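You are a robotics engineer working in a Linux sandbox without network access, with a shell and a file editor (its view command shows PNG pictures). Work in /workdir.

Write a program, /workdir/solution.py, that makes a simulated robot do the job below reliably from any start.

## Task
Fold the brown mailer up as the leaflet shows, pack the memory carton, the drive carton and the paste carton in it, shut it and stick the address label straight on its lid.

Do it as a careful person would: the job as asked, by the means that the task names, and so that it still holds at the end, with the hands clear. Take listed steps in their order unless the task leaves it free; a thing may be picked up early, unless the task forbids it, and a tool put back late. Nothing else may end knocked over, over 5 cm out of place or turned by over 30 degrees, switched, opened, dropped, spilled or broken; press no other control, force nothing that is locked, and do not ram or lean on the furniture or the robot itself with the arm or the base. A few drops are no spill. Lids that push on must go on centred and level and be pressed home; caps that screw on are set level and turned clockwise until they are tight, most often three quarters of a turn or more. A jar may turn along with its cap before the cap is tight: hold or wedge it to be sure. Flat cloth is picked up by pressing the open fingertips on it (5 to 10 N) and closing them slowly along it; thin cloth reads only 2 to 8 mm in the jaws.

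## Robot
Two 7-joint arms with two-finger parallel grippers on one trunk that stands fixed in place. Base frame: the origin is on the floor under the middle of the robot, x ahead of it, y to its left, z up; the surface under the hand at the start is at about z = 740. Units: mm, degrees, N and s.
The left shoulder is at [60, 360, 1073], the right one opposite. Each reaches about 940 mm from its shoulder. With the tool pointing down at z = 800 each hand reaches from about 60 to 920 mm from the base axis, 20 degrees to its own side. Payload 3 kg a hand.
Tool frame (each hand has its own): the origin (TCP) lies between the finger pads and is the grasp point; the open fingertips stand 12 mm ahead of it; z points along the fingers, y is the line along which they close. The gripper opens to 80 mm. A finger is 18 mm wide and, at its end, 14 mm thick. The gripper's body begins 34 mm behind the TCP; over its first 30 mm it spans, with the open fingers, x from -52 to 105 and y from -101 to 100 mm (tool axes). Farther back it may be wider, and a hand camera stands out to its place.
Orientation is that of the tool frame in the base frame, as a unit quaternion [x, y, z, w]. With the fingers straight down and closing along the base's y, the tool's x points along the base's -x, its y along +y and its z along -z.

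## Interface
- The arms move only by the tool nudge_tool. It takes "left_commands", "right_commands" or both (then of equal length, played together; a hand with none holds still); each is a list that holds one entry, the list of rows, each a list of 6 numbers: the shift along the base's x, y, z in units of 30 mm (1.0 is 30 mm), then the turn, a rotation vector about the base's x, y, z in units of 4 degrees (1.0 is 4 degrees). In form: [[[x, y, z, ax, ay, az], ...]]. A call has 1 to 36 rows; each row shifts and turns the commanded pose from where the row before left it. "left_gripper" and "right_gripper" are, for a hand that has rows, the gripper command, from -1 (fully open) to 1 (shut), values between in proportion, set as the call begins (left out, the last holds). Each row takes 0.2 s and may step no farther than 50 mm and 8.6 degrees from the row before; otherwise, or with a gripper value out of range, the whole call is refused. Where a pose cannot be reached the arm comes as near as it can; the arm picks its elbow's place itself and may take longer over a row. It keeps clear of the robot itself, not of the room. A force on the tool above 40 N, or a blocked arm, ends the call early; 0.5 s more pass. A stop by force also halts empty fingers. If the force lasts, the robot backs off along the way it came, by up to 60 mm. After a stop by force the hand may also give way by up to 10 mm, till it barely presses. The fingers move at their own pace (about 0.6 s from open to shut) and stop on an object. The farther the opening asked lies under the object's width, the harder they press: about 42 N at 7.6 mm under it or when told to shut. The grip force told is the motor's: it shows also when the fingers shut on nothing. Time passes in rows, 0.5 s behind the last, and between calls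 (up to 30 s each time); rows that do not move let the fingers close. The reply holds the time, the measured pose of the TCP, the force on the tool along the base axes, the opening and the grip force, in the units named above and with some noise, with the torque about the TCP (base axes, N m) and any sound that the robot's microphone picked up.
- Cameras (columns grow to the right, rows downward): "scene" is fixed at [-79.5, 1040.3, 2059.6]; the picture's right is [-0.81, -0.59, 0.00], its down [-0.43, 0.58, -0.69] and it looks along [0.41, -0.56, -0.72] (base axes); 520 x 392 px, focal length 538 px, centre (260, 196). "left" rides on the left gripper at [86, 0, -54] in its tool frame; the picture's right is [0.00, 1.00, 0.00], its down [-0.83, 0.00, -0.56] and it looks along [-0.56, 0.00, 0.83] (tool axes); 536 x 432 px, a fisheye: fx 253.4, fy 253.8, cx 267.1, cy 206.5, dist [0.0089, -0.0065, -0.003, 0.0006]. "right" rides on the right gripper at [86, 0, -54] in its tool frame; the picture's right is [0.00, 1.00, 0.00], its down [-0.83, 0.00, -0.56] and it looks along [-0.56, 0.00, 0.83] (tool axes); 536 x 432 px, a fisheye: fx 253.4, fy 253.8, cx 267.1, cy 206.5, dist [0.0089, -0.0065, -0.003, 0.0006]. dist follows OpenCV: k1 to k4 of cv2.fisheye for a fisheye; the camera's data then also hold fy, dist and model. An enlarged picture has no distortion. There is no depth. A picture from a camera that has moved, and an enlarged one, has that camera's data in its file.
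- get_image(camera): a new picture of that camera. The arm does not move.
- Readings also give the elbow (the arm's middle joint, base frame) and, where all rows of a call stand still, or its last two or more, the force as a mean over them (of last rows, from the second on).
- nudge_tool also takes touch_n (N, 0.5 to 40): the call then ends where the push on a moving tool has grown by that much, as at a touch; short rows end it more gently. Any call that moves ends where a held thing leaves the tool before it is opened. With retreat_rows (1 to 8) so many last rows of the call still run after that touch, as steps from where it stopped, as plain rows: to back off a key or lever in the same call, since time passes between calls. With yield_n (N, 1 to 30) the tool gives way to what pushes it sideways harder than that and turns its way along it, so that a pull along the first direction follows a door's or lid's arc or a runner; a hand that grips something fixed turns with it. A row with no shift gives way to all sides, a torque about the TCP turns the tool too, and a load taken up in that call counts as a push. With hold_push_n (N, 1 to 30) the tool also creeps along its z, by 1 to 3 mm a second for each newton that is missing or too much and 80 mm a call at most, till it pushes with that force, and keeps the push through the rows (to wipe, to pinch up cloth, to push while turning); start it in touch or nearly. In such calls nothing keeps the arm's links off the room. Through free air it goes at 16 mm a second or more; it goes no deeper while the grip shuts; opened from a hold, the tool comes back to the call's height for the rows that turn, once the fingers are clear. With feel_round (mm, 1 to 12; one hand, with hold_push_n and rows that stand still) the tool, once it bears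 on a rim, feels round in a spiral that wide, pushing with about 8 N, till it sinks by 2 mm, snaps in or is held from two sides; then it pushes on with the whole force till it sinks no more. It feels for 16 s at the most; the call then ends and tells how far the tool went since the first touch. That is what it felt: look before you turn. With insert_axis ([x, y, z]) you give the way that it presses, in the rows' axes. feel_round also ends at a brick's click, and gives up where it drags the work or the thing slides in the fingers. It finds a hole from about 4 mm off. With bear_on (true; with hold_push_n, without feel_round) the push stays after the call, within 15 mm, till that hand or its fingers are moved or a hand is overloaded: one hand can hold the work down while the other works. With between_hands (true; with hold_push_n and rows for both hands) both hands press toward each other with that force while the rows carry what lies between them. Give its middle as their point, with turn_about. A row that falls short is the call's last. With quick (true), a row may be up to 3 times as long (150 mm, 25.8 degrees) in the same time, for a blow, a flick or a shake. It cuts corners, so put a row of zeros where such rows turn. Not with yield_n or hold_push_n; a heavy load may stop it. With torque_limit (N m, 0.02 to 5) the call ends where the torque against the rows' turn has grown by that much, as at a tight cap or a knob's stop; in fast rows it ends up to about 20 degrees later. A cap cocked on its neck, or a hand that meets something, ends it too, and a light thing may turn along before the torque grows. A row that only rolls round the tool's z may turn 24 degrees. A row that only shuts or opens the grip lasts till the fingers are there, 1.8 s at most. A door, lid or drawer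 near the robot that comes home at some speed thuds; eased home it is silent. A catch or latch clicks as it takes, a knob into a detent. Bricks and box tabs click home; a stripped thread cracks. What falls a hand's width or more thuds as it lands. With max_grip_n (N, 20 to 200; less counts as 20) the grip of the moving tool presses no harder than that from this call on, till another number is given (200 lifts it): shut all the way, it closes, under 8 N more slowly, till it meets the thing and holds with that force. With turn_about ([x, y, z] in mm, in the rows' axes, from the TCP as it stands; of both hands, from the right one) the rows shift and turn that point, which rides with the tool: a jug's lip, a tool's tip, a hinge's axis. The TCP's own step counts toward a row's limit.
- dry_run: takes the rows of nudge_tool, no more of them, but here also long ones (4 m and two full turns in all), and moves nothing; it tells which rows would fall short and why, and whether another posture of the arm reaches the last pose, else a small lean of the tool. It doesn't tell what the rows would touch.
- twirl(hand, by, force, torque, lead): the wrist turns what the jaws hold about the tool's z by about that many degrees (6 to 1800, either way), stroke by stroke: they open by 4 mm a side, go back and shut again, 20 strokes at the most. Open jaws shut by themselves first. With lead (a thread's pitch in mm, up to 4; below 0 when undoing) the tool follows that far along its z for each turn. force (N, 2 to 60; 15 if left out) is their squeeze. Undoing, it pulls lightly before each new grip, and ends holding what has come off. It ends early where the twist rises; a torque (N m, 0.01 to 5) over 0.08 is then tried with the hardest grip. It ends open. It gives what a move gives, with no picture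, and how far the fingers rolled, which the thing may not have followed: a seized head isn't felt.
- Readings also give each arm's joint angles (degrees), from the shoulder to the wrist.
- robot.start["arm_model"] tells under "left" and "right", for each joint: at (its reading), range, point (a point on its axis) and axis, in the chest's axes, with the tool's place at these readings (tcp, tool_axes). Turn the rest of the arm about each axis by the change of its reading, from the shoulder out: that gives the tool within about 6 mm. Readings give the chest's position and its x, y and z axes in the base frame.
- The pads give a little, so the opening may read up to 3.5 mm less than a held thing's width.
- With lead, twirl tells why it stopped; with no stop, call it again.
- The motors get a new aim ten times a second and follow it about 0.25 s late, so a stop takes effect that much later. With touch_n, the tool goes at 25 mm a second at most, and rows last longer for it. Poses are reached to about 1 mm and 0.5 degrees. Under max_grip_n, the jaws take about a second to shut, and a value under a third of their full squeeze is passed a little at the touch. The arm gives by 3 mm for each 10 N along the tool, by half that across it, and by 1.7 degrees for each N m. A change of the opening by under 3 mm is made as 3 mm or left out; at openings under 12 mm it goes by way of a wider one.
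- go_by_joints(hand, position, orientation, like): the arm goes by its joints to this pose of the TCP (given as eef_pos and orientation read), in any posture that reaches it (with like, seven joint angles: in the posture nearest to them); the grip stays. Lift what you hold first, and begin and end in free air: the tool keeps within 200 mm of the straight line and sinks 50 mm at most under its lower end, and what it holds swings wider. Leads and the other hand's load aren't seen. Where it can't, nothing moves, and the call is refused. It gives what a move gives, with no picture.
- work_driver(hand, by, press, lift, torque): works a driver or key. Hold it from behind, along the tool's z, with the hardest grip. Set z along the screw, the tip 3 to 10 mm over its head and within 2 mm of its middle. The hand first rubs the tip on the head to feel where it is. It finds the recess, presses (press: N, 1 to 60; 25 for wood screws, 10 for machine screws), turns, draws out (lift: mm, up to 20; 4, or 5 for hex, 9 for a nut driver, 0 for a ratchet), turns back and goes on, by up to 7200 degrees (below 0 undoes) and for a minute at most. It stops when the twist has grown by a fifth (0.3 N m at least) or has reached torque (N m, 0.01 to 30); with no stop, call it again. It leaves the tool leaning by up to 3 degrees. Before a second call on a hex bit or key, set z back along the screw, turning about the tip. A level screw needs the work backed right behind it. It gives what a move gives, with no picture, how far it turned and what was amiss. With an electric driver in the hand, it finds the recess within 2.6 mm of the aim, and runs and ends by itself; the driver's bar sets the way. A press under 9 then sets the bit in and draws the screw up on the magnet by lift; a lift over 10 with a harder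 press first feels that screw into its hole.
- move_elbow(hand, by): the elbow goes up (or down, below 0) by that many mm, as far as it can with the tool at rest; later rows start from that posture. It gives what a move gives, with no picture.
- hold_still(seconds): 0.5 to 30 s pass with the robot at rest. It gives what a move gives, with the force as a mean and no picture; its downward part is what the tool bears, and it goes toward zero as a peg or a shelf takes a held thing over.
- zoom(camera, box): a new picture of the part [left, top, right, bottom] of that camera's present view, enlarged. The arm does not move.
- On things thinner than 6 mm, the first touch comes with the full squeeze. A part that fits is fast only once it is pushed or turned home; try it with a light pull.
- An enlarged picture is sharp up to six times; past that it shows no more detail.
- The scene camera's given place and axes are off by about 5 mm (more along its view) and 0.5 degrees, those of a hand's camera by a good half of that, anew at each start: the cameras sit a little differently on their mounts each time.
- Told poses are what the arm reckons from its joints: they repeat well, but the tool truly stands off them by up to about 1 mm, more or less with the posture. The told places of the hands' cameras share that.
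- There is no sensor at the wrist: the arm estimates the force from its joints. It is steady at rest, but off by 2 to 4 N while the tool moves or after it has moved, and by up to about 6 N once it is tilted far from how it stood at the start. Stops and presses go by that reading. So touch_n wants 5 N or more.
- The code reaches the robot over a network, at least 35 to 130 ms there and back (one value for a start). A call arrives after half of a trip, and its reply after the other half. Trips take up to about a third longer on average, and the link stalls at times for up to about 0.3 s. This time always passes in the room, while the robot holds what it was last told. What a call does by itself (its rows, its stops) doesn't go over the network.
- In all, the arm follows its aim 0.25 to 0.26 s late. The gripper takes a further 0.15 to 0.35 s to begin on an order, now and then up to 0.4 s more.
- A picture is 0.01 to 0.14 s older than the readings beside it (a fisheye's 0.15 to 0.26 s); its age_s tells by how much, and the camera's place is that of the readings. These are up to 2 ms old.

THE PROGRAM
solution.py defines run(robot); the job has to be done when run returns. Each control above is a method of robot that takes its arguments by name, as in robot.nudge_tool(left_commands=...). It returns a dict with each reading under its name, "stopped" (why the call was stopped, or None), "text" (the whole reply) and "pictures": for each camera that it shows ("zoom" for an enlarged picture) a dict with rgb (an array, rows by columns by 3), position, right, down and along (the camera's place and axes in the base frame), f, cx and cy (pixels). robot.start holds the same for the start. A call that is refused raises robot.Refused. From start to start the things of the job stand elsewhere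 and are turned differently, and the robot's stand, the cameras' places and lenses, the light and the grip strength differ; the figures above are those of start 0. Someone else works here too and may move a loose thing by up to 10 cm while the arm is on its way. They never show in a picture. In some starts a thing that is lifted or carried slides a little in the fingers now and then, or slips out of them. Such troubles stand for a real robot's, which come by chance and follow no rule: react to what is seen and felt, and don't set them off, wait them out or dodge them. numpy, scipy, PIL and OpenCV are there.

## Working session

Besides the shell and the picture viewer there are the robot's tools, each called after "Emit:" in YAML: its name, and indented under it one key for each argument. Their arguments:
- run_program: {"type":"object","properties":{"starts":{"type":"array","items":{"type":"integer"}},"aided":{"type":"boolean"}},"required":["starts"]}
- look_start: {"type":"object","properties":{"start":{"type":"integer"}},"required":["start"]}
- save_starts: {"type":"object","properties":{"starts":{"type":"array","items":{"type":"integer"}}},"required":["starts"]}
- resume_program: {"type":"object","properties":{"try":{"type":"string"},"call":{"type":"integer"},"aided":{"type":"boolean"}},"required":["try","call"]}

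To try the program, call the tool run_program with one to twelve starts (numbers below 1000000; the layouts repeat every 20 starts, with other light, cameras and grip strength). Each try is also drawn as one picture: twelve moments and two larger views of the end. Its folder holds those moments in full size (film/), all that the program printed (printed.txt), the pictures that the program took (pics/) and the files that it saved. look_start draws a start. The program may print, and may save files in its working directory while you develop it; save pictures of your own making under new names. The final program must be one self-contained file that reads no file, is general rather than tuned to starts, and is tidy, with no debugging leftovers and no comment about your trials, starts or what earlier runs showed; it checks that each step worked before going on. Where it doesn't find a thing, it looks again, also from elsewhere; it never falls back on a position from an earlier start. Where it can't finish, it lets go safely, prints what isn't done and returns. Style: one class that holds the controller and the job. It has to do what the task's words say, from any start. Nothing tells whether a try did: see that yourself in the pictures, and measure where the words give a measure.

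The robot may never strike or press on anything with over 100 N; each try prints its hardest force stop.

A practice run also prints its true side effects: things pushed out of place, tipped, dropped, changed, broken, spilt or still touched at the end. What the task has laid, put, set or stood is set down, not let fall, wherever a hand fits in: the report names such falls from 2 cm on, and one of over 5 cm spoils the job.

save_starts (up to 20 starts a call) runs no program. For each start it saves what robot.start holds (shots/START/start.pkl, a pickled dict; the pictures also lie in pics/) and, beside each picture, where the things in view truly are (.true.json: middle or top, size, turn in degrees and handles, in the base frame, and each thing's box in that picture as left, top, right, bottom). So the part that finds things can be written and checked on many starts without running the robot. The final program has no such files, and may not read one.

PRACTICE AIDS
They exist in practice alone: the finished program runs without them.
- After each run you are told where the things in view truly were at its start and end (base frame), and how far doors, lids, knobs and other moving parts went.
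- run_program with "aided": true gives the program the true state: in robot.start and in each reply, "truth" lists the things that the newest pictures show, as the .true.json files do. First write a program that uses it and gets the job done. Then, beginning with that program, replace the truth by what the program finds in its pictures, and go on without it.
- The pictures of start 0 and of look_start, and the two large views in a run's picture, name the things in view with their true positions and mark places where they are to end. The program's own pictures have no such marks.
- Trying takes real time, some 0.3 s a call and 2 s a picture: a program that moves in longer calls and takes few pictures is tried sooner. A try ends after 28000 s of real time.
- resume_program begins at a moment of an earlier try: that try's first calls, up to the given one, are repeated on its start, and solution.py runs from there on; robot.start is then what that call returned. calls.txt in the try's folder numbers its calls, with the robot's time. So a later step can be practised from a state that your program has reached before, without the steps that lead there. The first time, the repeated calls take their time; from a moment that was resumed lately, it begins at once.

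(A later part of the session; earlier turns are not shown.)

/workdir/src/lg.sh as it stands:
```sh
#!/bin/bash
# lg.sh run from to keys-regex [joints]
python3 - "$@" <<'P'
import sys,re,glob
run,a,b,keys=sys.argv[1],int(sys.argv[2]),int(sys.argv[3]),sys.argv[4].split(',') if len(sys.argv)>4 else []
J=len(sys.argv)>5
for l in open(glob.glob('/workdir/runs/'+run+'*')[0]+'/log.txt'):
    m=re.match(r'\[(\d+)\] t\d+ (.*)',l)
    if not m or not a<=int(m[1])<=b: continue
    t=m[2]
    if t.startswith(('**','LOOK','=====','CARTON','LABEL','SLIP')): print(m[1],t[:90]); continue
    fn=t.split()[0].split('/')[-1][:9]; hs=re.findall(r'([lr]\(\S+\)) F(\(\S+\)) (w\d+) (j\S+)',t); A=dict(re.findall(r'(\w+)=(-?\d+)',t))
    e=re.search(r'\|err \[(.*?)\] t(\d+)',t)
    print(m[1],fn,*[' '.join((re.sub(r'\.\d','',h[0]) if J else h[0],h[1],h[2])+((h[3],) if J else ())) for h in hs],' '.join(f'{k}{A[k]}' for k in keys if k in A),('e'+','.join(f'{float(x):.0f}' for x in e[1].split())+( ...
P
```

```bash
cd /workdir; src/lg.sh 081 511 600 e J | grep -v "rest\|JUMP" | cut -c1-130; grep "HELD\|SLIP" runs/081*/log.txt | sed 's/array//g' | cut -c1-400; tail -n 3 runs/081*/log.txt
```

```text
512 swing l(68,346,309) (0,-0,2) w0 j-9,-10,9,133,2,57,-91  e0,1,-0 
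513 hop l(173,317,185) (1,-1,0) w80 j-5,18,8,118,-3,44,-11  e0,1,-0 
515 LABEL [646.3 340.3 -15.1] 0.60 [-0.7  2.3 -0.1]
516 swing l(95,346,213) (2,0,2) w80 j-101,69,84,146,-128,31,-31  e0,1,-0 
517 take_labe l(100,344,93) (1,1,2) w50 j-94,81,68,140,-149,32,-26  e0,1,-0 
518 take_labe l(140,331,93) (2,0,1) w50 j-88,83,69,133,-146,32,-28  e0,1,-0 
519 grip l(140,330,96) (3,-0,7) w0 j-88,83,69,133,-146,32,-28  e0,1,-0 
520 take_labe l(155,325,152) (2,0,2) w0 j-87,78,75,134,-136,33,-30  e0,1,-0 
521 take_labe l(142,330,221) (1,-0,2) w0 j-92,71,84,139,-124,32,-33  e0,1,-0 
523 swing r(18,-371,310) (0,1,-2) w79 j-10,-10,10,133,2,57,-92  e0,1,-0 
524 stick_lab l(-16,-17,249) (2,1,1) w0 j-36,59,96,134,-103,82,18  e0,1,-0 
525 stick_lab r(100,-259,219) (-3,-1,0) w79 j-6,18,14,111,12,65,-137  e0,1,-0 
527 LOOK ('right',) [0.98, 0.98] moved 1.5 err [-0.6  1.2  0.4]
528 stick_lab l(-14,-18,167) (2,-0,2) w0 j-31,61,84,134,-112,79,24  e-1,1,0 
529 stick_lab r(164,-60,189) (-0,-1,-1) w79 j11,45,21,73,-2,80,-141  e-1,1,0 
531 LOOK ('right',) [0.9, 0.9] moved 4.2 err [ 0.4 -1.9 -0.2]
533 SLIP [-1.9  2.3 -0.4] {'name': 'address label', 'centre': [514.0, -8.0, 869.0], 'size': [6
534 stick_lab l(-36,-15,106) (1,-0,3) w0 j-26,64,77,135,-118,79,31  e0,-2,-0 
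535 stick_lab l(-38,-15,97) (1,-1,2) w0 j-25,64,75,135,-118,79,31  e0,-2,-0 
536 stick_lab r(11,-20,87) (-2,0,1) w0 j4,49,28,92,14,80,-141  e0,-2,-0 
537 push r(11,-20,85) (-3,-0,11) w0 j5,49,28,92,14,80,-141  e0,-2,-0 
538 stick_lab l(-32,-15,102) (2,0,1) w14 j-26,64,76,134,-118,79,31  e0,-2,-0 
539 stick_lab l(-53,-16,102) (2,-1,2) w14 j-25,64,77,136,-118,80,33  e0,-2,-0 
540 stick_lab l(-83,-15,112) (3,-1,2) w14 j-25,63,79,140,-115,83,35  e0,-2,-0 
541 stick_lab l(-83,184,171) (1,-1,2) w14 j-20,-17,45,160,-112,9,52  e0,-2,-0 
542 stick_lab r(29,-18,121) (-0,-0,-2) w0 j15,26,22,120,-15,37,-137  e0,-2,-0 
543 stick_lab r(28,-18,83) (1,1,1) w0 j16,30,20,119,-18,33,-135  e0,-2,-0 
544 push r(29,-17,82) (-2,-1,9) w0 j16,30,20,119,-18,33,-135  e0,-2,-0 
545 stick_lab r(28,-18,97) (1,1,-0) w0 j15,28,21,120,-17,35,-136  e0,-2,-0 
546 stick_lab r(0,-18,85) (-0,0,0) w0 j17,27,21,124,-18,32,-132  e0,-2,-0 
547 push r(1,-17,81) (-4,-2,9) w0 j17,28,21,124,-19,31,-132  e-1,-3,-0 
548 stick_lab r(0,-17,97) (-0,1,-1) w0 j16,26,22,124,-18,33,-133  e-1,-3,-0 
549 stick_lab r(-27,-18,84) (0,0,1) w0 j17,25,22,129,-19,29,-130  e-1,-3,-0 
550 push r(-27,-17,80) (-3,-3,10) w0 j17,25,22,129,-20,29,-130  e-1,-3,-0 
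551 stick_lab r(-27,-18,97) (1,1,-1) w0 j16,23,23,130,-18,30,-131  e-1,-3,-0 
552 stick_lab r(-27,-18,207) (0,0,-1) w0 j11,9,29,129,-7,44,-139  e-1,-3,-0 
552 ===== check the label
554 LOOK ('right',) [0.76, 0.76, 0.62, 0.76] moved 3.6 err [ 1.7 -1.8  0.5]
556 END  e2,-2,0 
[533] t839 SLIP [-1.9  2.3 -0.4] {'name': 'address label', 'centre': [514.0, -8.0, 869.0], 'size': [60.0, 85.0, 0.0], 'yaw': -86.0, 'tilt': 55, 'foot_top_z': [833.0, 905.0]}
[554] t877 LOOK ('right',) [0.76, 0.76, 0.62, 0.76] moved 3.6 err [ 1.7 -1.8  0.5]
The mailer is folded, packed, shut and labelled.
[556] t878 END BW=91 FW=89 LIW=93 LLW=90 LOW=90 LWT=86 L=92 RIW=94 RLW=89 ROW=90 RWT=85 TF=88 |err [ 1.7 -1.8  0.5] t0
```

View /workdir/runs/081_start141/v556.png

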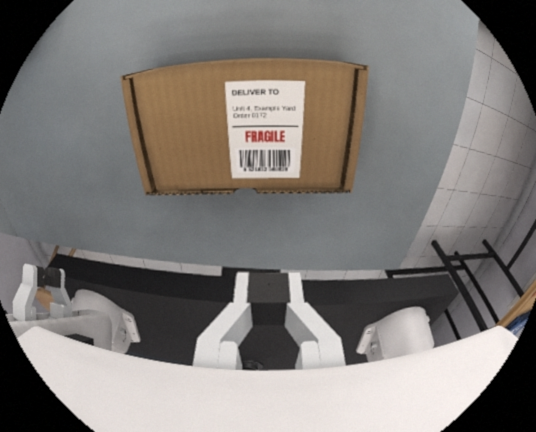

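```bash
cd /workdir; cat src/b_see.py; cat src/replay.py
```

```text
    # ---- Pictures ----

    def develop(self, hand, picture):
        """A picture with its colour maps, its camera's data and the parts that the robot hides."""
        rgb = np.asarray(picture['rgb'], np.float32)
        white = np.median(rgb[-22:-4, 200:336].reshape(-1, 3), axis=0)
        view = {key: picture[key] for key in ('f', 'fy', 'cx', 'cy', 'dist')}
        view.update(hand=hand, at=vec(*picture['position']),
                    axes=np.column_stack([picture[key] for key in ('right', 'down', 'along')]))
        logs = np.log(cv2.GaussianBlur(rgb * (white.mean() / white), (0, 0), 0.7) + 10)
        patch = logs[20:290:3, 110:430:3].reshape(-1, 3)
        greys = patch[np.ptp(patch, axis=1) < 0.16]
        if len(greys) > 500:
            logs -= np.median(greys - greys.mean(1, keepdims=True), axis=0)
        red, green, blue = logs.transpose(2, 0, 1)
        view['logs'] = logs
        view['card'] = ramp(red - blue, 0.06, 0.42) * ramp(green - blue - 0.5 * (red - green), -0.02, 0.06) \
            * ramp(red - green, -0.06, 0.02)
        view['memory'] = ramp(green - np.maximum(red, blue), 0.08, 0.24)
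        view['drive'] = ramp(np.minimum(blue - green, (blue - red) / 2), 0.04, 0.18)
        view['paste'] = ramp(red - green - 1.5 * np.maximum(green - blue, 0), 0.05, 0.22)
        for name in CARTONS:
            view[name] = np.maximum(view[name], ndimage.binary_erosion(ndimage.binary_fill_holes(view[name] > 0.5)))
        view['light'] = ramp(np.exp(logs.mean(2) - np.median(patch)), 0.45, 1.55)
        hidden = np.ones(red.shape, np.uint8)
        cv2.circle(hidden, (int(view['cx']), int(view['cy'])), 262, 0, -1)
        hidden[[0, 1, -2, -1]] = hidden[:, [0, 1, -2, -1]] = 1
        view['round'] = 1 - hidden.astype(np.float32)
        for owner in HAND.values():
            balls = self.balls(self.pose(owner), self.opening(owner))
            if owner == hand:
                balls = balls[balls[:, 3] < 45][:-1]
            else:
                arm = np.linspace(balls[-2, :3], self.reading[owner + '_elbow'], 8)
                balls = np.vstack([balls, np.column_stack([arm, np.full(8, 85)])])
            spots = self.project(view, balls[:, :3])
            sizes = np.arcsin(np.minimum(balls[:, 3] / np.linalg.norm(balls[:, :3] - view['at'], axis=1), 1))
            for spot, size in zip(spots, sizes):
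                cv2.circle(hidden, (int(spot[0]), int(spot[1])), int(1.05 * view['f'] * size + 2), 1, -1)
        view['seen'] = 1 - hidden.astype(np.float32)
        return view

    @staticmethod
    def balls(pose, opening):
        """Balls (x, y, z, radius) that cover a hand: fingers, body, wrist and, last, the camera."""
        parts = [(0, s * (opening / 2 + 7 + 12 * t), 5 - 38 * t, 13 + 5 * t) for s in (1, -1) for t in np.linspace(0, 1, 4)]
        parts += [(0, y, -67, 44) for y in np.linspace(-68, 68, 5)]
        parts += [(0, 0, -118, 70), (0, 0, -165, 62), (0, 0, -215, 62), (88, 0, -54, 25)]
        parts = np.array(parts, float)
        return np.column_stack([parts[:, :3] @ pose[1].T + pose[0], parts[:, 3]])

    def project(self, view, points):
        """Pixels of base-frame points in a fisheye view, allowing for how the camera sits on its mount."""
        mount = self.mounts[view['hand']]
        local = ((points - view['at']) @ view['axes'] - mount[:3]) @ turn(mount[3:], 1)
        radius = np.hypot(local[..., 0], local[..., 1]) + 1e-9
        angle = np.arctan2(radius, local[..., 2])
        bent = angle * np.polyval([*view['dist'][::-1], 1], np.minimum(angle, 1.4) ** 2) / radius
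        return np.stack([view['cx'] - 0.5 + view['f'] * bent * local[..., 0],
                         view['cy'] - 0.5 + view['fy'] * bent * local[..., 1]], axis=-1)

    @staticmethod
    def sample(image, pixels, order=1):
        return ndimage.map_coordinates(image, [pixels[..., 1], pixels[..., 0]], order=order)

    @staticmethod
    def outline(corners, step=4.0):
        """Points along a closed polygon."""
        corners = np.array(corners, float)
        return np.vstack([np.linspace(a, b, int(np.linalg.norm(b - a) / step) + 1, endpoint=False)
                          for a, b in zip(corners, np.roll(corners, -1, axis=0))])

    @staticmethod
    def spread(faces, step):
        """Points inside convex faces."""
        points = np.vstack([face.mean(0) + share * (face - face.mean(0)) for face in faces for share in (0.3, 0.6, 0.88)])
        return points[np.unique(np.round(points / step), axis=0, return_index=True)[1]]

    @staticmethod
    def placed(points, place):
        """Points of a thing that stands on the table at (x, y, heading)."""
        return points @ turn(Z, place[2]).T + vec(place[0], place[1], TABLE)

    def mailer_faces(self, folds, eye=None):
        """Outline of each panel in the mailer's frame: the face that shows from the eye, else the middle."""
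        moves, faces = {}, {}
        for name, (parent, crease, axis, _) in PANELS.items():
            rotation, shift = moves.get(parent, (np.eye(3), np.zeros(3)))
            if parent:
                bend, pivot = turn(axis, folds.get(name, 0)), vec(*crease, HALF)
                rotation, shift = rotation @ bend, shift + rotation @ (pivot - bend @ pivot)
            moves[name] = rotation, shift
            faces[name] = self.rims[name] @ rotation.T + shift
            if eye is not None:
                faces[name] += HALF * np.sign((eye - faces[name][0]) @ rotation[:, 2]) * rotation[:, 2]
        return faces

    def carton_faces(self, size):
        """The coloured faces of a carton; a white stripe runs along its top."""
        a, b, height = size[0] / 2, size[1] / 2, size[2]
        foot = oblong(-a, a, -b, b)
        faces = [[(*p, height) for p in oblong(-a, a, -0.2 * b, b)]]
        faces += [[(*p, 0), (*q, 0), (*q, height), (*p, height)] for p, q in zip(foot, foot[1:] + foot[:1])]
        return [self.outline(face, 3) for face in faces]

    def locate(self, views, colour, shape, inside, outside, guess, span, step, tries=4):
        """Looks for a thing within the span (x, y, heading) of the guess.

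        The inside points should show the colour and the outside ones should not. Gives its place
        and a score, which is above 0.5 for a good match.
        """
        maps = [(cv2.GaussianBlur(view[colour], (0, 0), 1.5) * 2 - 1) * view['seen'] for view in views]
        points = np.vstack([inside, outside])
        weights = np.r_[np.full(len(inside), 0.5 / len(inside)), np.full(len(outside), -0.5 / len(outside))]

        def ranked(centre, span, step):
            xs, ys, headings = (c + np.arange(-int(s / d), int(s / d) + 1) * d for c, s, d in zip(centre, span, step))
            shifts = np.stack(np.meshgrid(xs, ys, [TABLE], indexing='ij'), axis=-1).reshape(-1, 1, 3)
            scores = np.array([sum(self.sample(image, self.project(view, points @ turn(Z, heading).T + shifts), 0) @ weights
                                   for view, image in zip(views, maps)) for heading in headings])
            return [(scores[k].max(), vec(*shifts[scores[k].argmax(), 0, :2], wrap(headings[k])))
                    for k in np.argsort(-scores.max(1))]

        step, found = vec(*step), []
        for _, start in ranked(guess, span, step)[:tries]:
            start = ranked(start, step * 1.01, step / 3)[0][1]
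            place, agree, _ = self.fit(views, colour, shape, start, (10, 10, 8))
            seen = sum(self.sample(view['seen'], self.project(view, self.placed(points, place)), 0) @ abs(weights) for view in views)
            found.append(((ranked(place, (0, 0, 0), step)[0][0] / max(seen, 0.4) + agree) / 2, place))
        score, place = max(found, key=lambda entry: entry[0])
        return place, score

    def edges(self, view, colour, faces, reach):
        """Where the picture has the edges that belong to the silhouette of the faces.

        Gives the indices of the outline points that found one, their normals and the edges' offsets
        along them, and how many points were looking.
        """
        rings = [self.project(view, face) for face in faces]
        filled = np.zeros(view['seen'].shape, np.uint8)
        for ring in rings:
            cv2.fillPoly(filled, [np.round(ring * 8).astype(np.int32)], 1, shift=3)
        pixels = np.vstack(rings)
        tangents = np.vstack([np.roll(ring, -1, axis=0) - np.roll(ring, 1, axis=0) for ring in rings])
        normals = tangents[:, ::-1] * (1, -1) / (np.linalg.norm(tangents, axis=1, keepdims=True) + 1e-9)
        ahead, behind = (sum(self.sample(filled, pixels + s * k * normals, 0).astype(int) for k in (2, 4)) for s in (1, -1))
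        normals *= np.sign(behind - ahead)[:, None]
        steps = np.arange(-reach - 3, reach + 3.1, 0.5)
        lines = pixels[:, None] + steps[:, None] * normals[:, None]
        index = np.flatnonzero((abs(behind - ahead) == 2) & (self.sample(view['seen'], lines, 0).min(1) > 0))
        slope = -ndimage.gaussian_filter1d(self.sample(view[colour], lines[index]), 2, axis=1, order=1, mode='nearest')
        peak = (slope * np.exp(-0.5 * (steps / reach) ** 2))[:, 5:-5].argmax(1) + 5
        before, top, after = (slope[np.arange(len(index)), peak + k] for k in (-1, 0, 1))
        found = (top > (0.02 if colour == 'light' else 0.04)) & (top > 0.97 * np.maximum(before, after))
        offsets = steps[peak] + np.clip(0.25 * (after - before) / np.maximum(2 * top - before - after, 1e-6), -0.5, 0.5)
        keep = index[found]
        return keep, normals[keep], (pixels[keep] * normals[keep]).sum(1) + offsets[found], len(index)

    def fit(self, views, colour, shape, guess, slack, reaches=(10, 5, 3, 2)):
        """Fits the values of shape(values, view), a list of faces, to the edges of a colour map.

        The slack tells how far each value may be off. Gives the values, the share of the outline that
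        agrees with them, and how uncertain each value remains.
        """
        guess, slack = np.array(guess, float), np.array(slack, float)
        values = guess.copy()
        for reach in reaches:
            matches = [self.edges(view, colour, shape(values, view), reach) for view in views]

            def misses(trial):
                return np.concatenate([(self.project(view, np.vstack(shape(trial, view))[keep]) * normals).sum(1) - aims
                                       for view, (keep, normals, aims, _) in zip(views, matches)])

            miss = misses(values)
            slopes = np.column_stack([(misses(values + nudge) - miss) / 0.05 for nudge in 0.05 * np.eye(len(values))])
            change = np.zeros(len(values))
            for scale in np.geomspace(reach, reach / 4, 5):
                weights = 0.3 / (1 + ((miss + slopes @ change) / scale) ** 2) ** 2
                normal = slopes.T * weights @ slopes + np.diag(slack ** -2)
                change = -np.linalg.solve(normal, slopes.T * weights @ miss + (values - guess) / slack ** 2)
            values = values + change
        agree = np.count_nonzero(abs(misses(values)) < 1.6) / max(sum(match[3] for match in matches), 25)
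        return values, agree, np.sqrt(np.diag(np.linalg.inv(normal)))

    def mailer_shape(self, values, view, folds):
        eye = (view['at'] - vec(values[0], values[1], TABLE)) @ turn(Z, values[2])
        return [self.placed(face, values) for face in self.mailer_faces(folds, eye).values()]

    def calibrate(self, views, place):
        """Finds how both cameras sit on their mounts from views of the flat blank, and the blank's place."""
        def shape(values, view):
            self.mounts = {LEFT: values[3:9], RIGHT: values[9:]}
            return self.mailer_shape(values, view, {})

        values, agree, _ = self.fit(views, 'card', shape, [*place, *np.zeros(12)],
                                    [30, 30, 10] + [3, 3, 3, 0.35, 0.35, 0.35] * 2, (10, 6, 4, 3, 2, 2))
        return values[:3], agree

    def find_mailer(self, views, guess, span):
        faces = self.mailer_faces(self.folds).values()
        low, high = np.vstack(list(faces)).min(0) - 25, np.vstack(list(faces)).max(0) + 25
        outside = self.outline([(*p, 0) for p in oblong(low[0], high[0], low[1], high[1])], 60)
        return self.locate(views, 'card', lambda values, view: self.mailer_shape(values, view, self.folds),
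                           self.spread(faces, 28), outside, guess, span, (24, 24, 10), 2)

    def silhouette(self, view, place, folds):
        filled = np.zeros(view['seen'].shape, np.uint8)
        for face in self.mailer_shape(place, view, folds):
            cv2.fillPoly(filled, [np.round(self.project(view, face) * 8).astype(np.int32)], 1, shift=3)
        return filled

    def overlap(self, views, place):
        """How well the mailer at a place covers the card that the views show near it, from 0 to 1."""
        shared = either = 0
        for view in views:
            filled = self.silhouette(view, place, self.folds)
            near = cv2.dilate(filled, np.ones((31, 31), np.uint8)) * view['seen']
            card = np.maximum(view['card'], filled * np.max([view[name] for name in CARTONS], axis=0)) > 0.4
            shared += (near * (card & (filled > 0))).sum()
            either += (near * (card | (filled > 0))).sum()
        return shared / max(either, 2000)

    def scan(self, views, names):
        """The angles of the named folds, in coarse steps, at which the mailer's silhouette covers the card best."""
        gains = [(np.minimum(view['card'], 0.8) - 0.4) * view['seen'] for view in views]

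        def score(angles):
            folds = {**self.folds, **dict(zip(names, angles))}
            return sum((self.silhouette(view, self.place, folds) * gain).sum() for view, gain in zip(views, gains)) \
                - 0.5 * sum(abs(folds[name] - self.folds[name]) for name in names)

        expected = tuple(self.folds[name] for name in names)
        return dict(zip(names, max([expected, *itertools.product(range(0, 121, 12), repeat=len(names))], key=score)))

    def look(self, *hands, folds=()):
        """Updates the mailer's place and the named folds from new pictures. Gives how far it was from its last place."""
        views, before = [self.picture(hand) for hand in hands], self.place

        def shape(values, view):
            return self.mailer_shape(values, view, {**self.folds, **dict(zip(folds, values[3:]))})

        self.place = self.fit(views, 'card', lambda values, view: shape(values[:3], view), before, (6, 6, 3))[0]
        if self.overlap(views, self.place) < 0.8:
            self.place = max(self.place, self.find_mailer(views, before, (125, 125, 40))[0], key=lambda place: self.overlap(views, place))
        if folds:
            self.folds.update(self.scan(views, folds))
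            values = self.fit(views, 'card', shape, [*self.place, *(self.folds[name] for name in folds)], [4, 4, 2] + [8] * len(folds))[0]
            self.place = values[:3]
            self.folds.update(zip(folds, values[3:]))
        if self.overlap(views, self.place) < 0.65:
            self.place = before
            raise RuntimeError('the mailer is not seen')
        if self.holder:
            self.hold(self.holder, self.held_by)
        return self.distance(before, self.place)

    @staticmethod
    def distance(place, other):
        return np.hypot(*(place - other)[:2]) + 1.5 * abs(wrap(place[2] - other[2]))

    def find_carton(self, views, name, guess, span):
        length, width, height = CARTONS[name][0]
        faces = self.carton_faces(CARTONS[name][0])
        outside = self.outline([(*p, height / 2) for p in oblong(-length / 2 - 14, length / 2 + 14, -width / 2 - 14, width / 2 + 14)], 14)
        return self.locate(views, name, lambda values, view: [self.placed(face, values) for face in faces],
                           self.spread(faces, 11), outside, guess, (span, span, 170), (12, 12, 20))

    def find_label(self, views, guess, span):
        """The label lies on the black feeder; its heading runs from its free end toward the feeder."""
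        face = self.outline([(*p, LABEL_HEIGHT) for p in oblong(-42.5, 42.5, -30, 30)], 3)
        dark = [(u, v, LABEL_HEIGHT) for u in range(-2, 95, 12) for v in range(-48, 49, 12) if abs(v) > 38 or u > 50]
        return self.locate(views, 'light', lambda values, view: [self.placed(face, values)],
                           self.spread([face], 11), dark, guess, span, (14, 14, 14), 6)

    def map_table(self, views):
        """Finds the table's near and right edges and where the bare table ends at the back."""
        ring = self.placed(self.outline([(*p, 0) for p in oblong(-100, 270, -200, 200)], 10), self.place)
        votes = np.zeros(GRID.shape[:2])
        for view in views:
            logs = cv2.GaussianBlur(view['logs'], (0, 0), 1.2)
            slope = np.hypot(*(cv2.Sobel(logs, cv2.CV_32F, 1 - k, k) / 8 for k in (0, 1))).max(2)
            smooth = (slope < 0.015) & (view['seen'] > 0) & (view['card'] < 0.3)
            patches, _ = ndimage.label(ndimage.binary_opening(smooth, iterations=2))
            hits = np.bincount(self.sample(patches, self.project(view, ring), 0), minlength=patches.max() + 1)
            hits[0] = 0
            bare = ndimage.binary_dilation((hits >= 4)[patches], iterations=3)
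            pixels = self.project(view, GRID)
            votes += self.sample(view['seen'], pixels, 0) * (3.0 * self.sample(bare, pixels, 0) - 2)
        bare = ndimage.binary_opening(votes > 0, iterations=2)
        things = np.vstack([self.carton_rim(name, place) for name, place in self.cartons.items()]
                           + [self.placed(self.rims['floor'], self.place)])
        self.near_edge, self.right_edge = (self.table_edge(views, things.min(0), axis) for axis in (0, 1))
        things = np.vstack([things, self.feeder_rim(), *(self.placed(rim, self.place) for rim in self.rims.values())])
        bare[tuple(np.clip((things - GRID[0, 0])[:, :2] // CELL, 0, np.subtract(bare.shape, 1)).astype(int).T)] = True
        ends = ndimage.grey_closing(np.where(bare, GRID[..., 0], 0).max(0), 30)
        self.back = np.column_stack([ends, GRID[0, :, 1:]])[(ends > things[:, 0].mean()) & (GRID[0, :, 1] > self.right_edge + 35)][::2]

    def table_edge(self, views, corner, axis):
        """The first straight edge that crosses an axis, going down that axis from a point on the table."""
        down, across = np.eye(3)[axis], np.eye(3)[1 - axis]
        lines = vec(*corner[:2], TABLE) - np.arange(-5, 200, 2.5)[:, None, None] * down + np.linspace(0, 550, 60)[:, None] * across
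        marks = counts = shown = 0
        for view in views:
            inner, outer = (self.project(view, lines + k * down) for k in (5, -5))
            seen = self.sample(view['seen'], inner, 0) * self.sample(view['seen'], outer, 0)
            things = np.max([view[name] for name in CARTONS], axis=0)
            bare = seen * (self.sample(np.maximum(view['card'], things), inner, 0) < 0.3) * (self.sample(things, outer, 0) < 0.3)
            contrast = np.max([abs(self.sample(logs, inner) - self.sample(logs, outer)) for logs in view['logs'].transpose(2, 0, 1)], axis=0)
            marks, counts, shown = marks + (bare * ramp(contrast, 0.02, 0.08)).sum(1), counts + bare.sum(1), shown + seen.sum(1)
        return lines[np.argmax(marks / np.maximum(counts, 0.4 * shown + 10) > 0.6), 0, axis] - 5

    def carton_rim(self, name, place, room=0):
        length, width, _ = CARTONS[name][0]
        return self.placed(self.outline([(*p, 0) for p in oblong(-length / 2, length / 2, -width / 2 - room, width / 2 + room)], 12), place)

    def feeder_rim(self):
        half = [(-43, 30), (-19, 30), (-19, 60), (100, 60)]
        return self.placed(self.outline([(*p, 0) for p in half + mirrored(half, 1, -1)[::-1]], 12), self.label)
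import sys; sys.path[:0]=['/workdir','/workdir/dev']
import final as F, numpy as np, pickle, glob
from PIL import Image
np.set_printoptions(precision=2,suppress=True,linewidth=200)
def load(run):
    d=glob.glob(f'/workdir/runs/{run}*')[0]; M=pickle.load(open(d+'/meta.pkl','rb'))
    class Rb: start=pickle.load(open('/workdir/shots/14/start.pkl','rb'))
    j=F.MailerJob(Rb)
    def view(m):
        j.reading.update(m['reading']); j.mounts=dict(m['mounts']); j.place=m['place']; j.folds=dict(m['folds'])
        return j.develop(m['hand'],{**m['picture'],'rgb':np.array(Image.open(f"{d}/v{m['n']:03d}.png"))})
    return d,M,j,view
```

View /workdir/runs/081_start141/film.png

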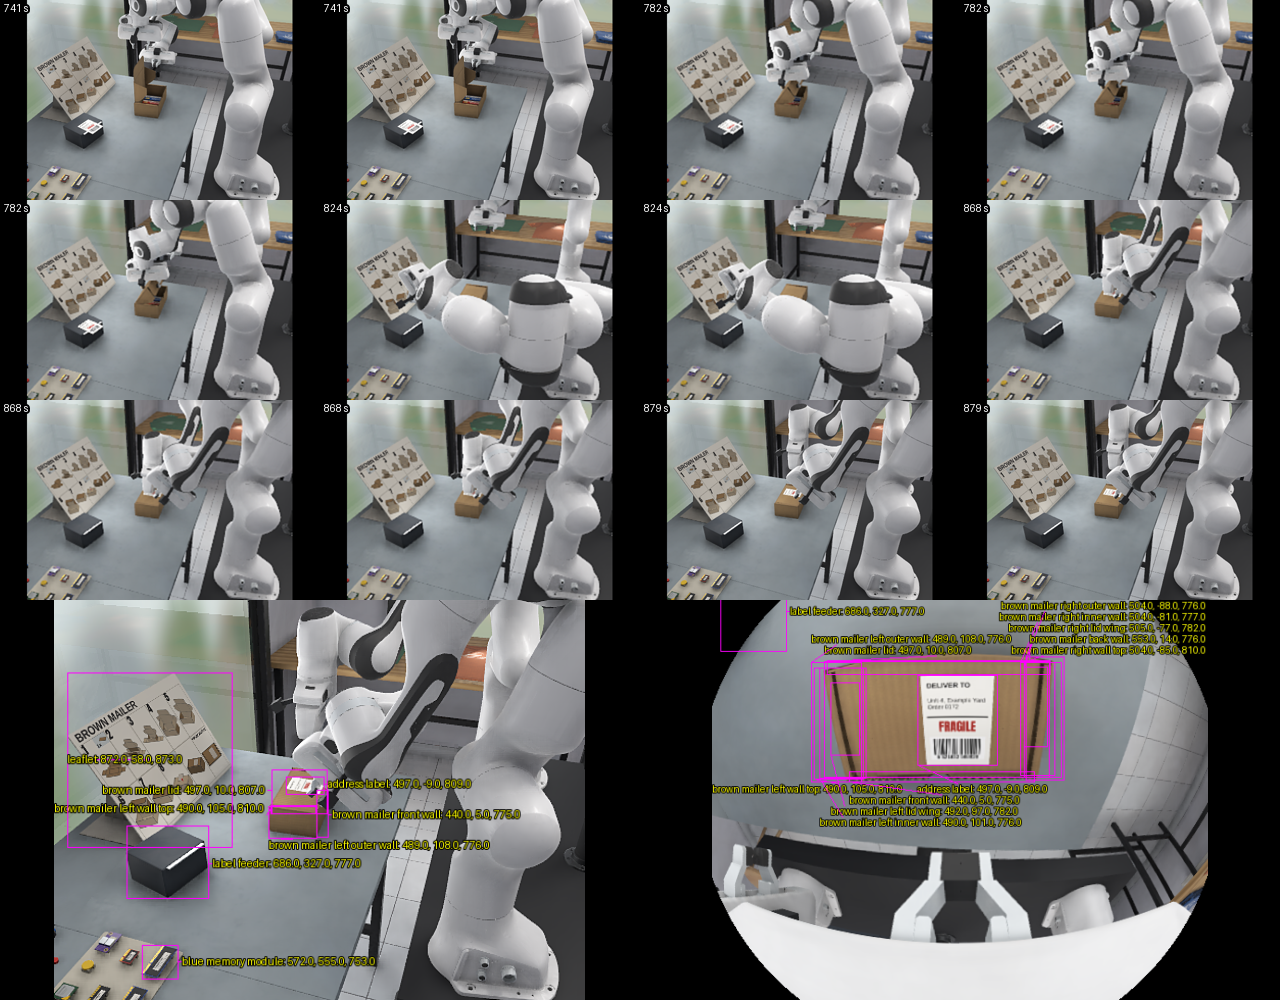

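```bash
cd /workdir; ls pics dev | head -70 | tr '\n' ' '; echo; for r in 143 145; do echo == $r; grep -E "PLAN|CARTON|\*\*" runs/076_start$r/log.txt | grep -v SEAT | cut -c1-120 | sed 's/  */ /g' | head -24; done
```

```text
dev: blank_ortho.png data.py e1.py e10.py e11.py e12.py e13.py e14.py e15.py e16.py e17.py e18.py e19.py e2.py e20.py e21.py e22.py e23.py e24.py e25.py e26.py e27.py e28.py e29.py e3.py e30.py e31.py e32.py e33.py e34.py e35.py e4.py e5.py e6.py e7.py e8.py e9.py geo.py layouts.py lib.py maps.py mk.sh mont.py show.sh steps.py steps_old.py steps_x.py vis.py  pics: 
== 143
[17] t24 CARTON memory [ 405.5 -165.6 23.6] 0.62 (array([-0.5, -1.6, 0.6]), 0)
[17] t24 CARTON drive [ 552.7 -175.9 9.8] 0.66 (array([ 0.7, 0.1, -0.2]), 0)
[17] t24 CARTON paste [ 672.8 -208.3 115. ] 0.55 (array([-0.2, -1.3, 2. ]), 0)
[17] t24 PLAN [383.2 78.9 -29.7] -> [420. -0. 5.] {'memory': array([ 340., -280., 0.]), 'drive': array([ 580., -2
[22] t45 CARTON memory [ 406.5 -164.5 23.2] 0.77 (array([ 0.5, -0.5, 0.2]), 0)
[31] t58 ** SHORT park/set_down right hand out of reach, approached as far as the arm can: r
[31] t58 ** FAIL move the memory carton aside the right arm falls short
[35] t63 ** SHORT recover/let_go right hand out of reach, approached as far as the arm can: r
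[38] t66 ** SHORT let_go/rest right hand out of reach, approached as far as the arm can: r
[48] t78 CARTON memory [ 339.5 -282.2 0. ] 0.65 (array([-0.5, -2.2, 0. ]), 0)
[51] t84 CARTON memory [ 340. -280.5 -0.3] 0.64 (array([ 0. , -0.5, -0.3]), 0)
[62] t96 CARTON memory [ 339.8 -280.3 0. ] 0.66 (array([-0.2, -0.3, 0. ]), 0)
[67] t107 CARTON drive [ 551.8 -176.4 9.3] 0.72 (array([-0.2, -0.4, -0.7]), 0)
[78] t119 CARTON drive [ 579.3 -230.1 0.3] 0.69 (array([ 0.3, -0.1, 0.3]), 0)
[300] t471 ** STOP seat_wall row 3 (left hand): the force on the tool passed its limit at 40 
[307] t483 ** STOP seat_wall row 4 (left hand): the force on the tool passed its limit at 40 
[382] t610 ** PLACE [ 5.4 1.4 -2.8]
[388] t620 ** SHORT round_lid/hop right hand out of reach, approached as far as the arm can: r
[390] t621 CARTON memory [ 340.1 -280.2 -0. ] 0.66 (array([ 0.1, -0.2, -0. ]), 0)
[391] t622 ** SHORT pack/pick right hand out of reach, approached as far as the arm can: r
[391] t622 ** FAIL pack the memory carton the right arm falls short
[395] t629 ** SHORT recover/let_go right hand out of reach, approached as far as the arm can: r
[398] t636 ** SHORT let_go/rest right hand out of reach, approached as far as the arm can: r
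[413] t660 CARTON memory [ 339.9 -280.2 -0. ] 0.64 (array([-0.1, -0.2, -0. ]), 0)
== 145
[17] t24 CARTON memory [ 294.3 -202.6 -75.1] 0.62 (array([-1.7, -0.6, 0.9]), 0)
[17] t24 CARTON drive [ 432.5 -276.8 168.8] 0.75 (array([-1.5, -1.8, -0.2]), 0)
[17] t24 CARTON paste [ 679.8 -123.9 -44.7] 0.74 (array([ 0.8, 1.1, -0.7]), 0)
[17] t24 PLAN [457.2 0.1 23. ] -> [410. -10. 0.] {'memory': array([ 300., -230., 90.]), 'drive': array([ 520., -2
[20] t45 ** SHORT round_lid/hop right hand out of reach, approached as far as the arm can: r
[20] t45 ** FAIL move the memory carton aside the right arm falls short
[37] t66 CARTON memory [ 296.6 -203.1 -75.9] 0.81 (array([ 0.6, -1.1, 0.1]), 0)
[48] t79 CARTON memory [ 299. -230.4 -89.9] 0.85 (array([ 0. , -1.4, 0.1]), 0)
[49] t81 ** SHORT make_room/rest right hand out of reach, approached as far as the arm can: r
[53] t91 CARTON drive [ 432.7 -274.7 168.7] 0.76 (array([-1.3, 0.3, -0.3]), 0)
[64] t103 CARTON drive [ 518.9 -281. -180.5] 0.69 (array([ -1.1, -0. , -360.5]), 0)
[69] t112 CARTON paste [ 679.4 -126.7 135.9] 0.66 (array([ 0.4, -1.7, 179.9]), 0)
[80] t125 CARTON paste [ 658.7 -240.8 150.2] 0.67 (array([ 0.7, -1.8, 180.2]), 0)
[97] t148 ** STOP push row 5 (left hand): the force on the tool passed its limit at 40 
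[382] t603 ** PLACE [ 5.9 0.5 -3.8]
[388] t613 ** SHORT round_lid/hop right hand out of reach, approached as far as the arm can: r
[388] t613 ** FAIL pack the memory carton the right arm falls short
[408] t651 ** SHORT round_lid/hop right hand out of reach, approached as far as the arm can: r
[408] t651 ** FAIL pack the memory carton the right arm falls short
[428] t690 ** SHORT round_lid/hop right hand out of reach, approached as far as the arm can: r
[428] t690 ** FAIL pack the memory carton the right arm falls short
```

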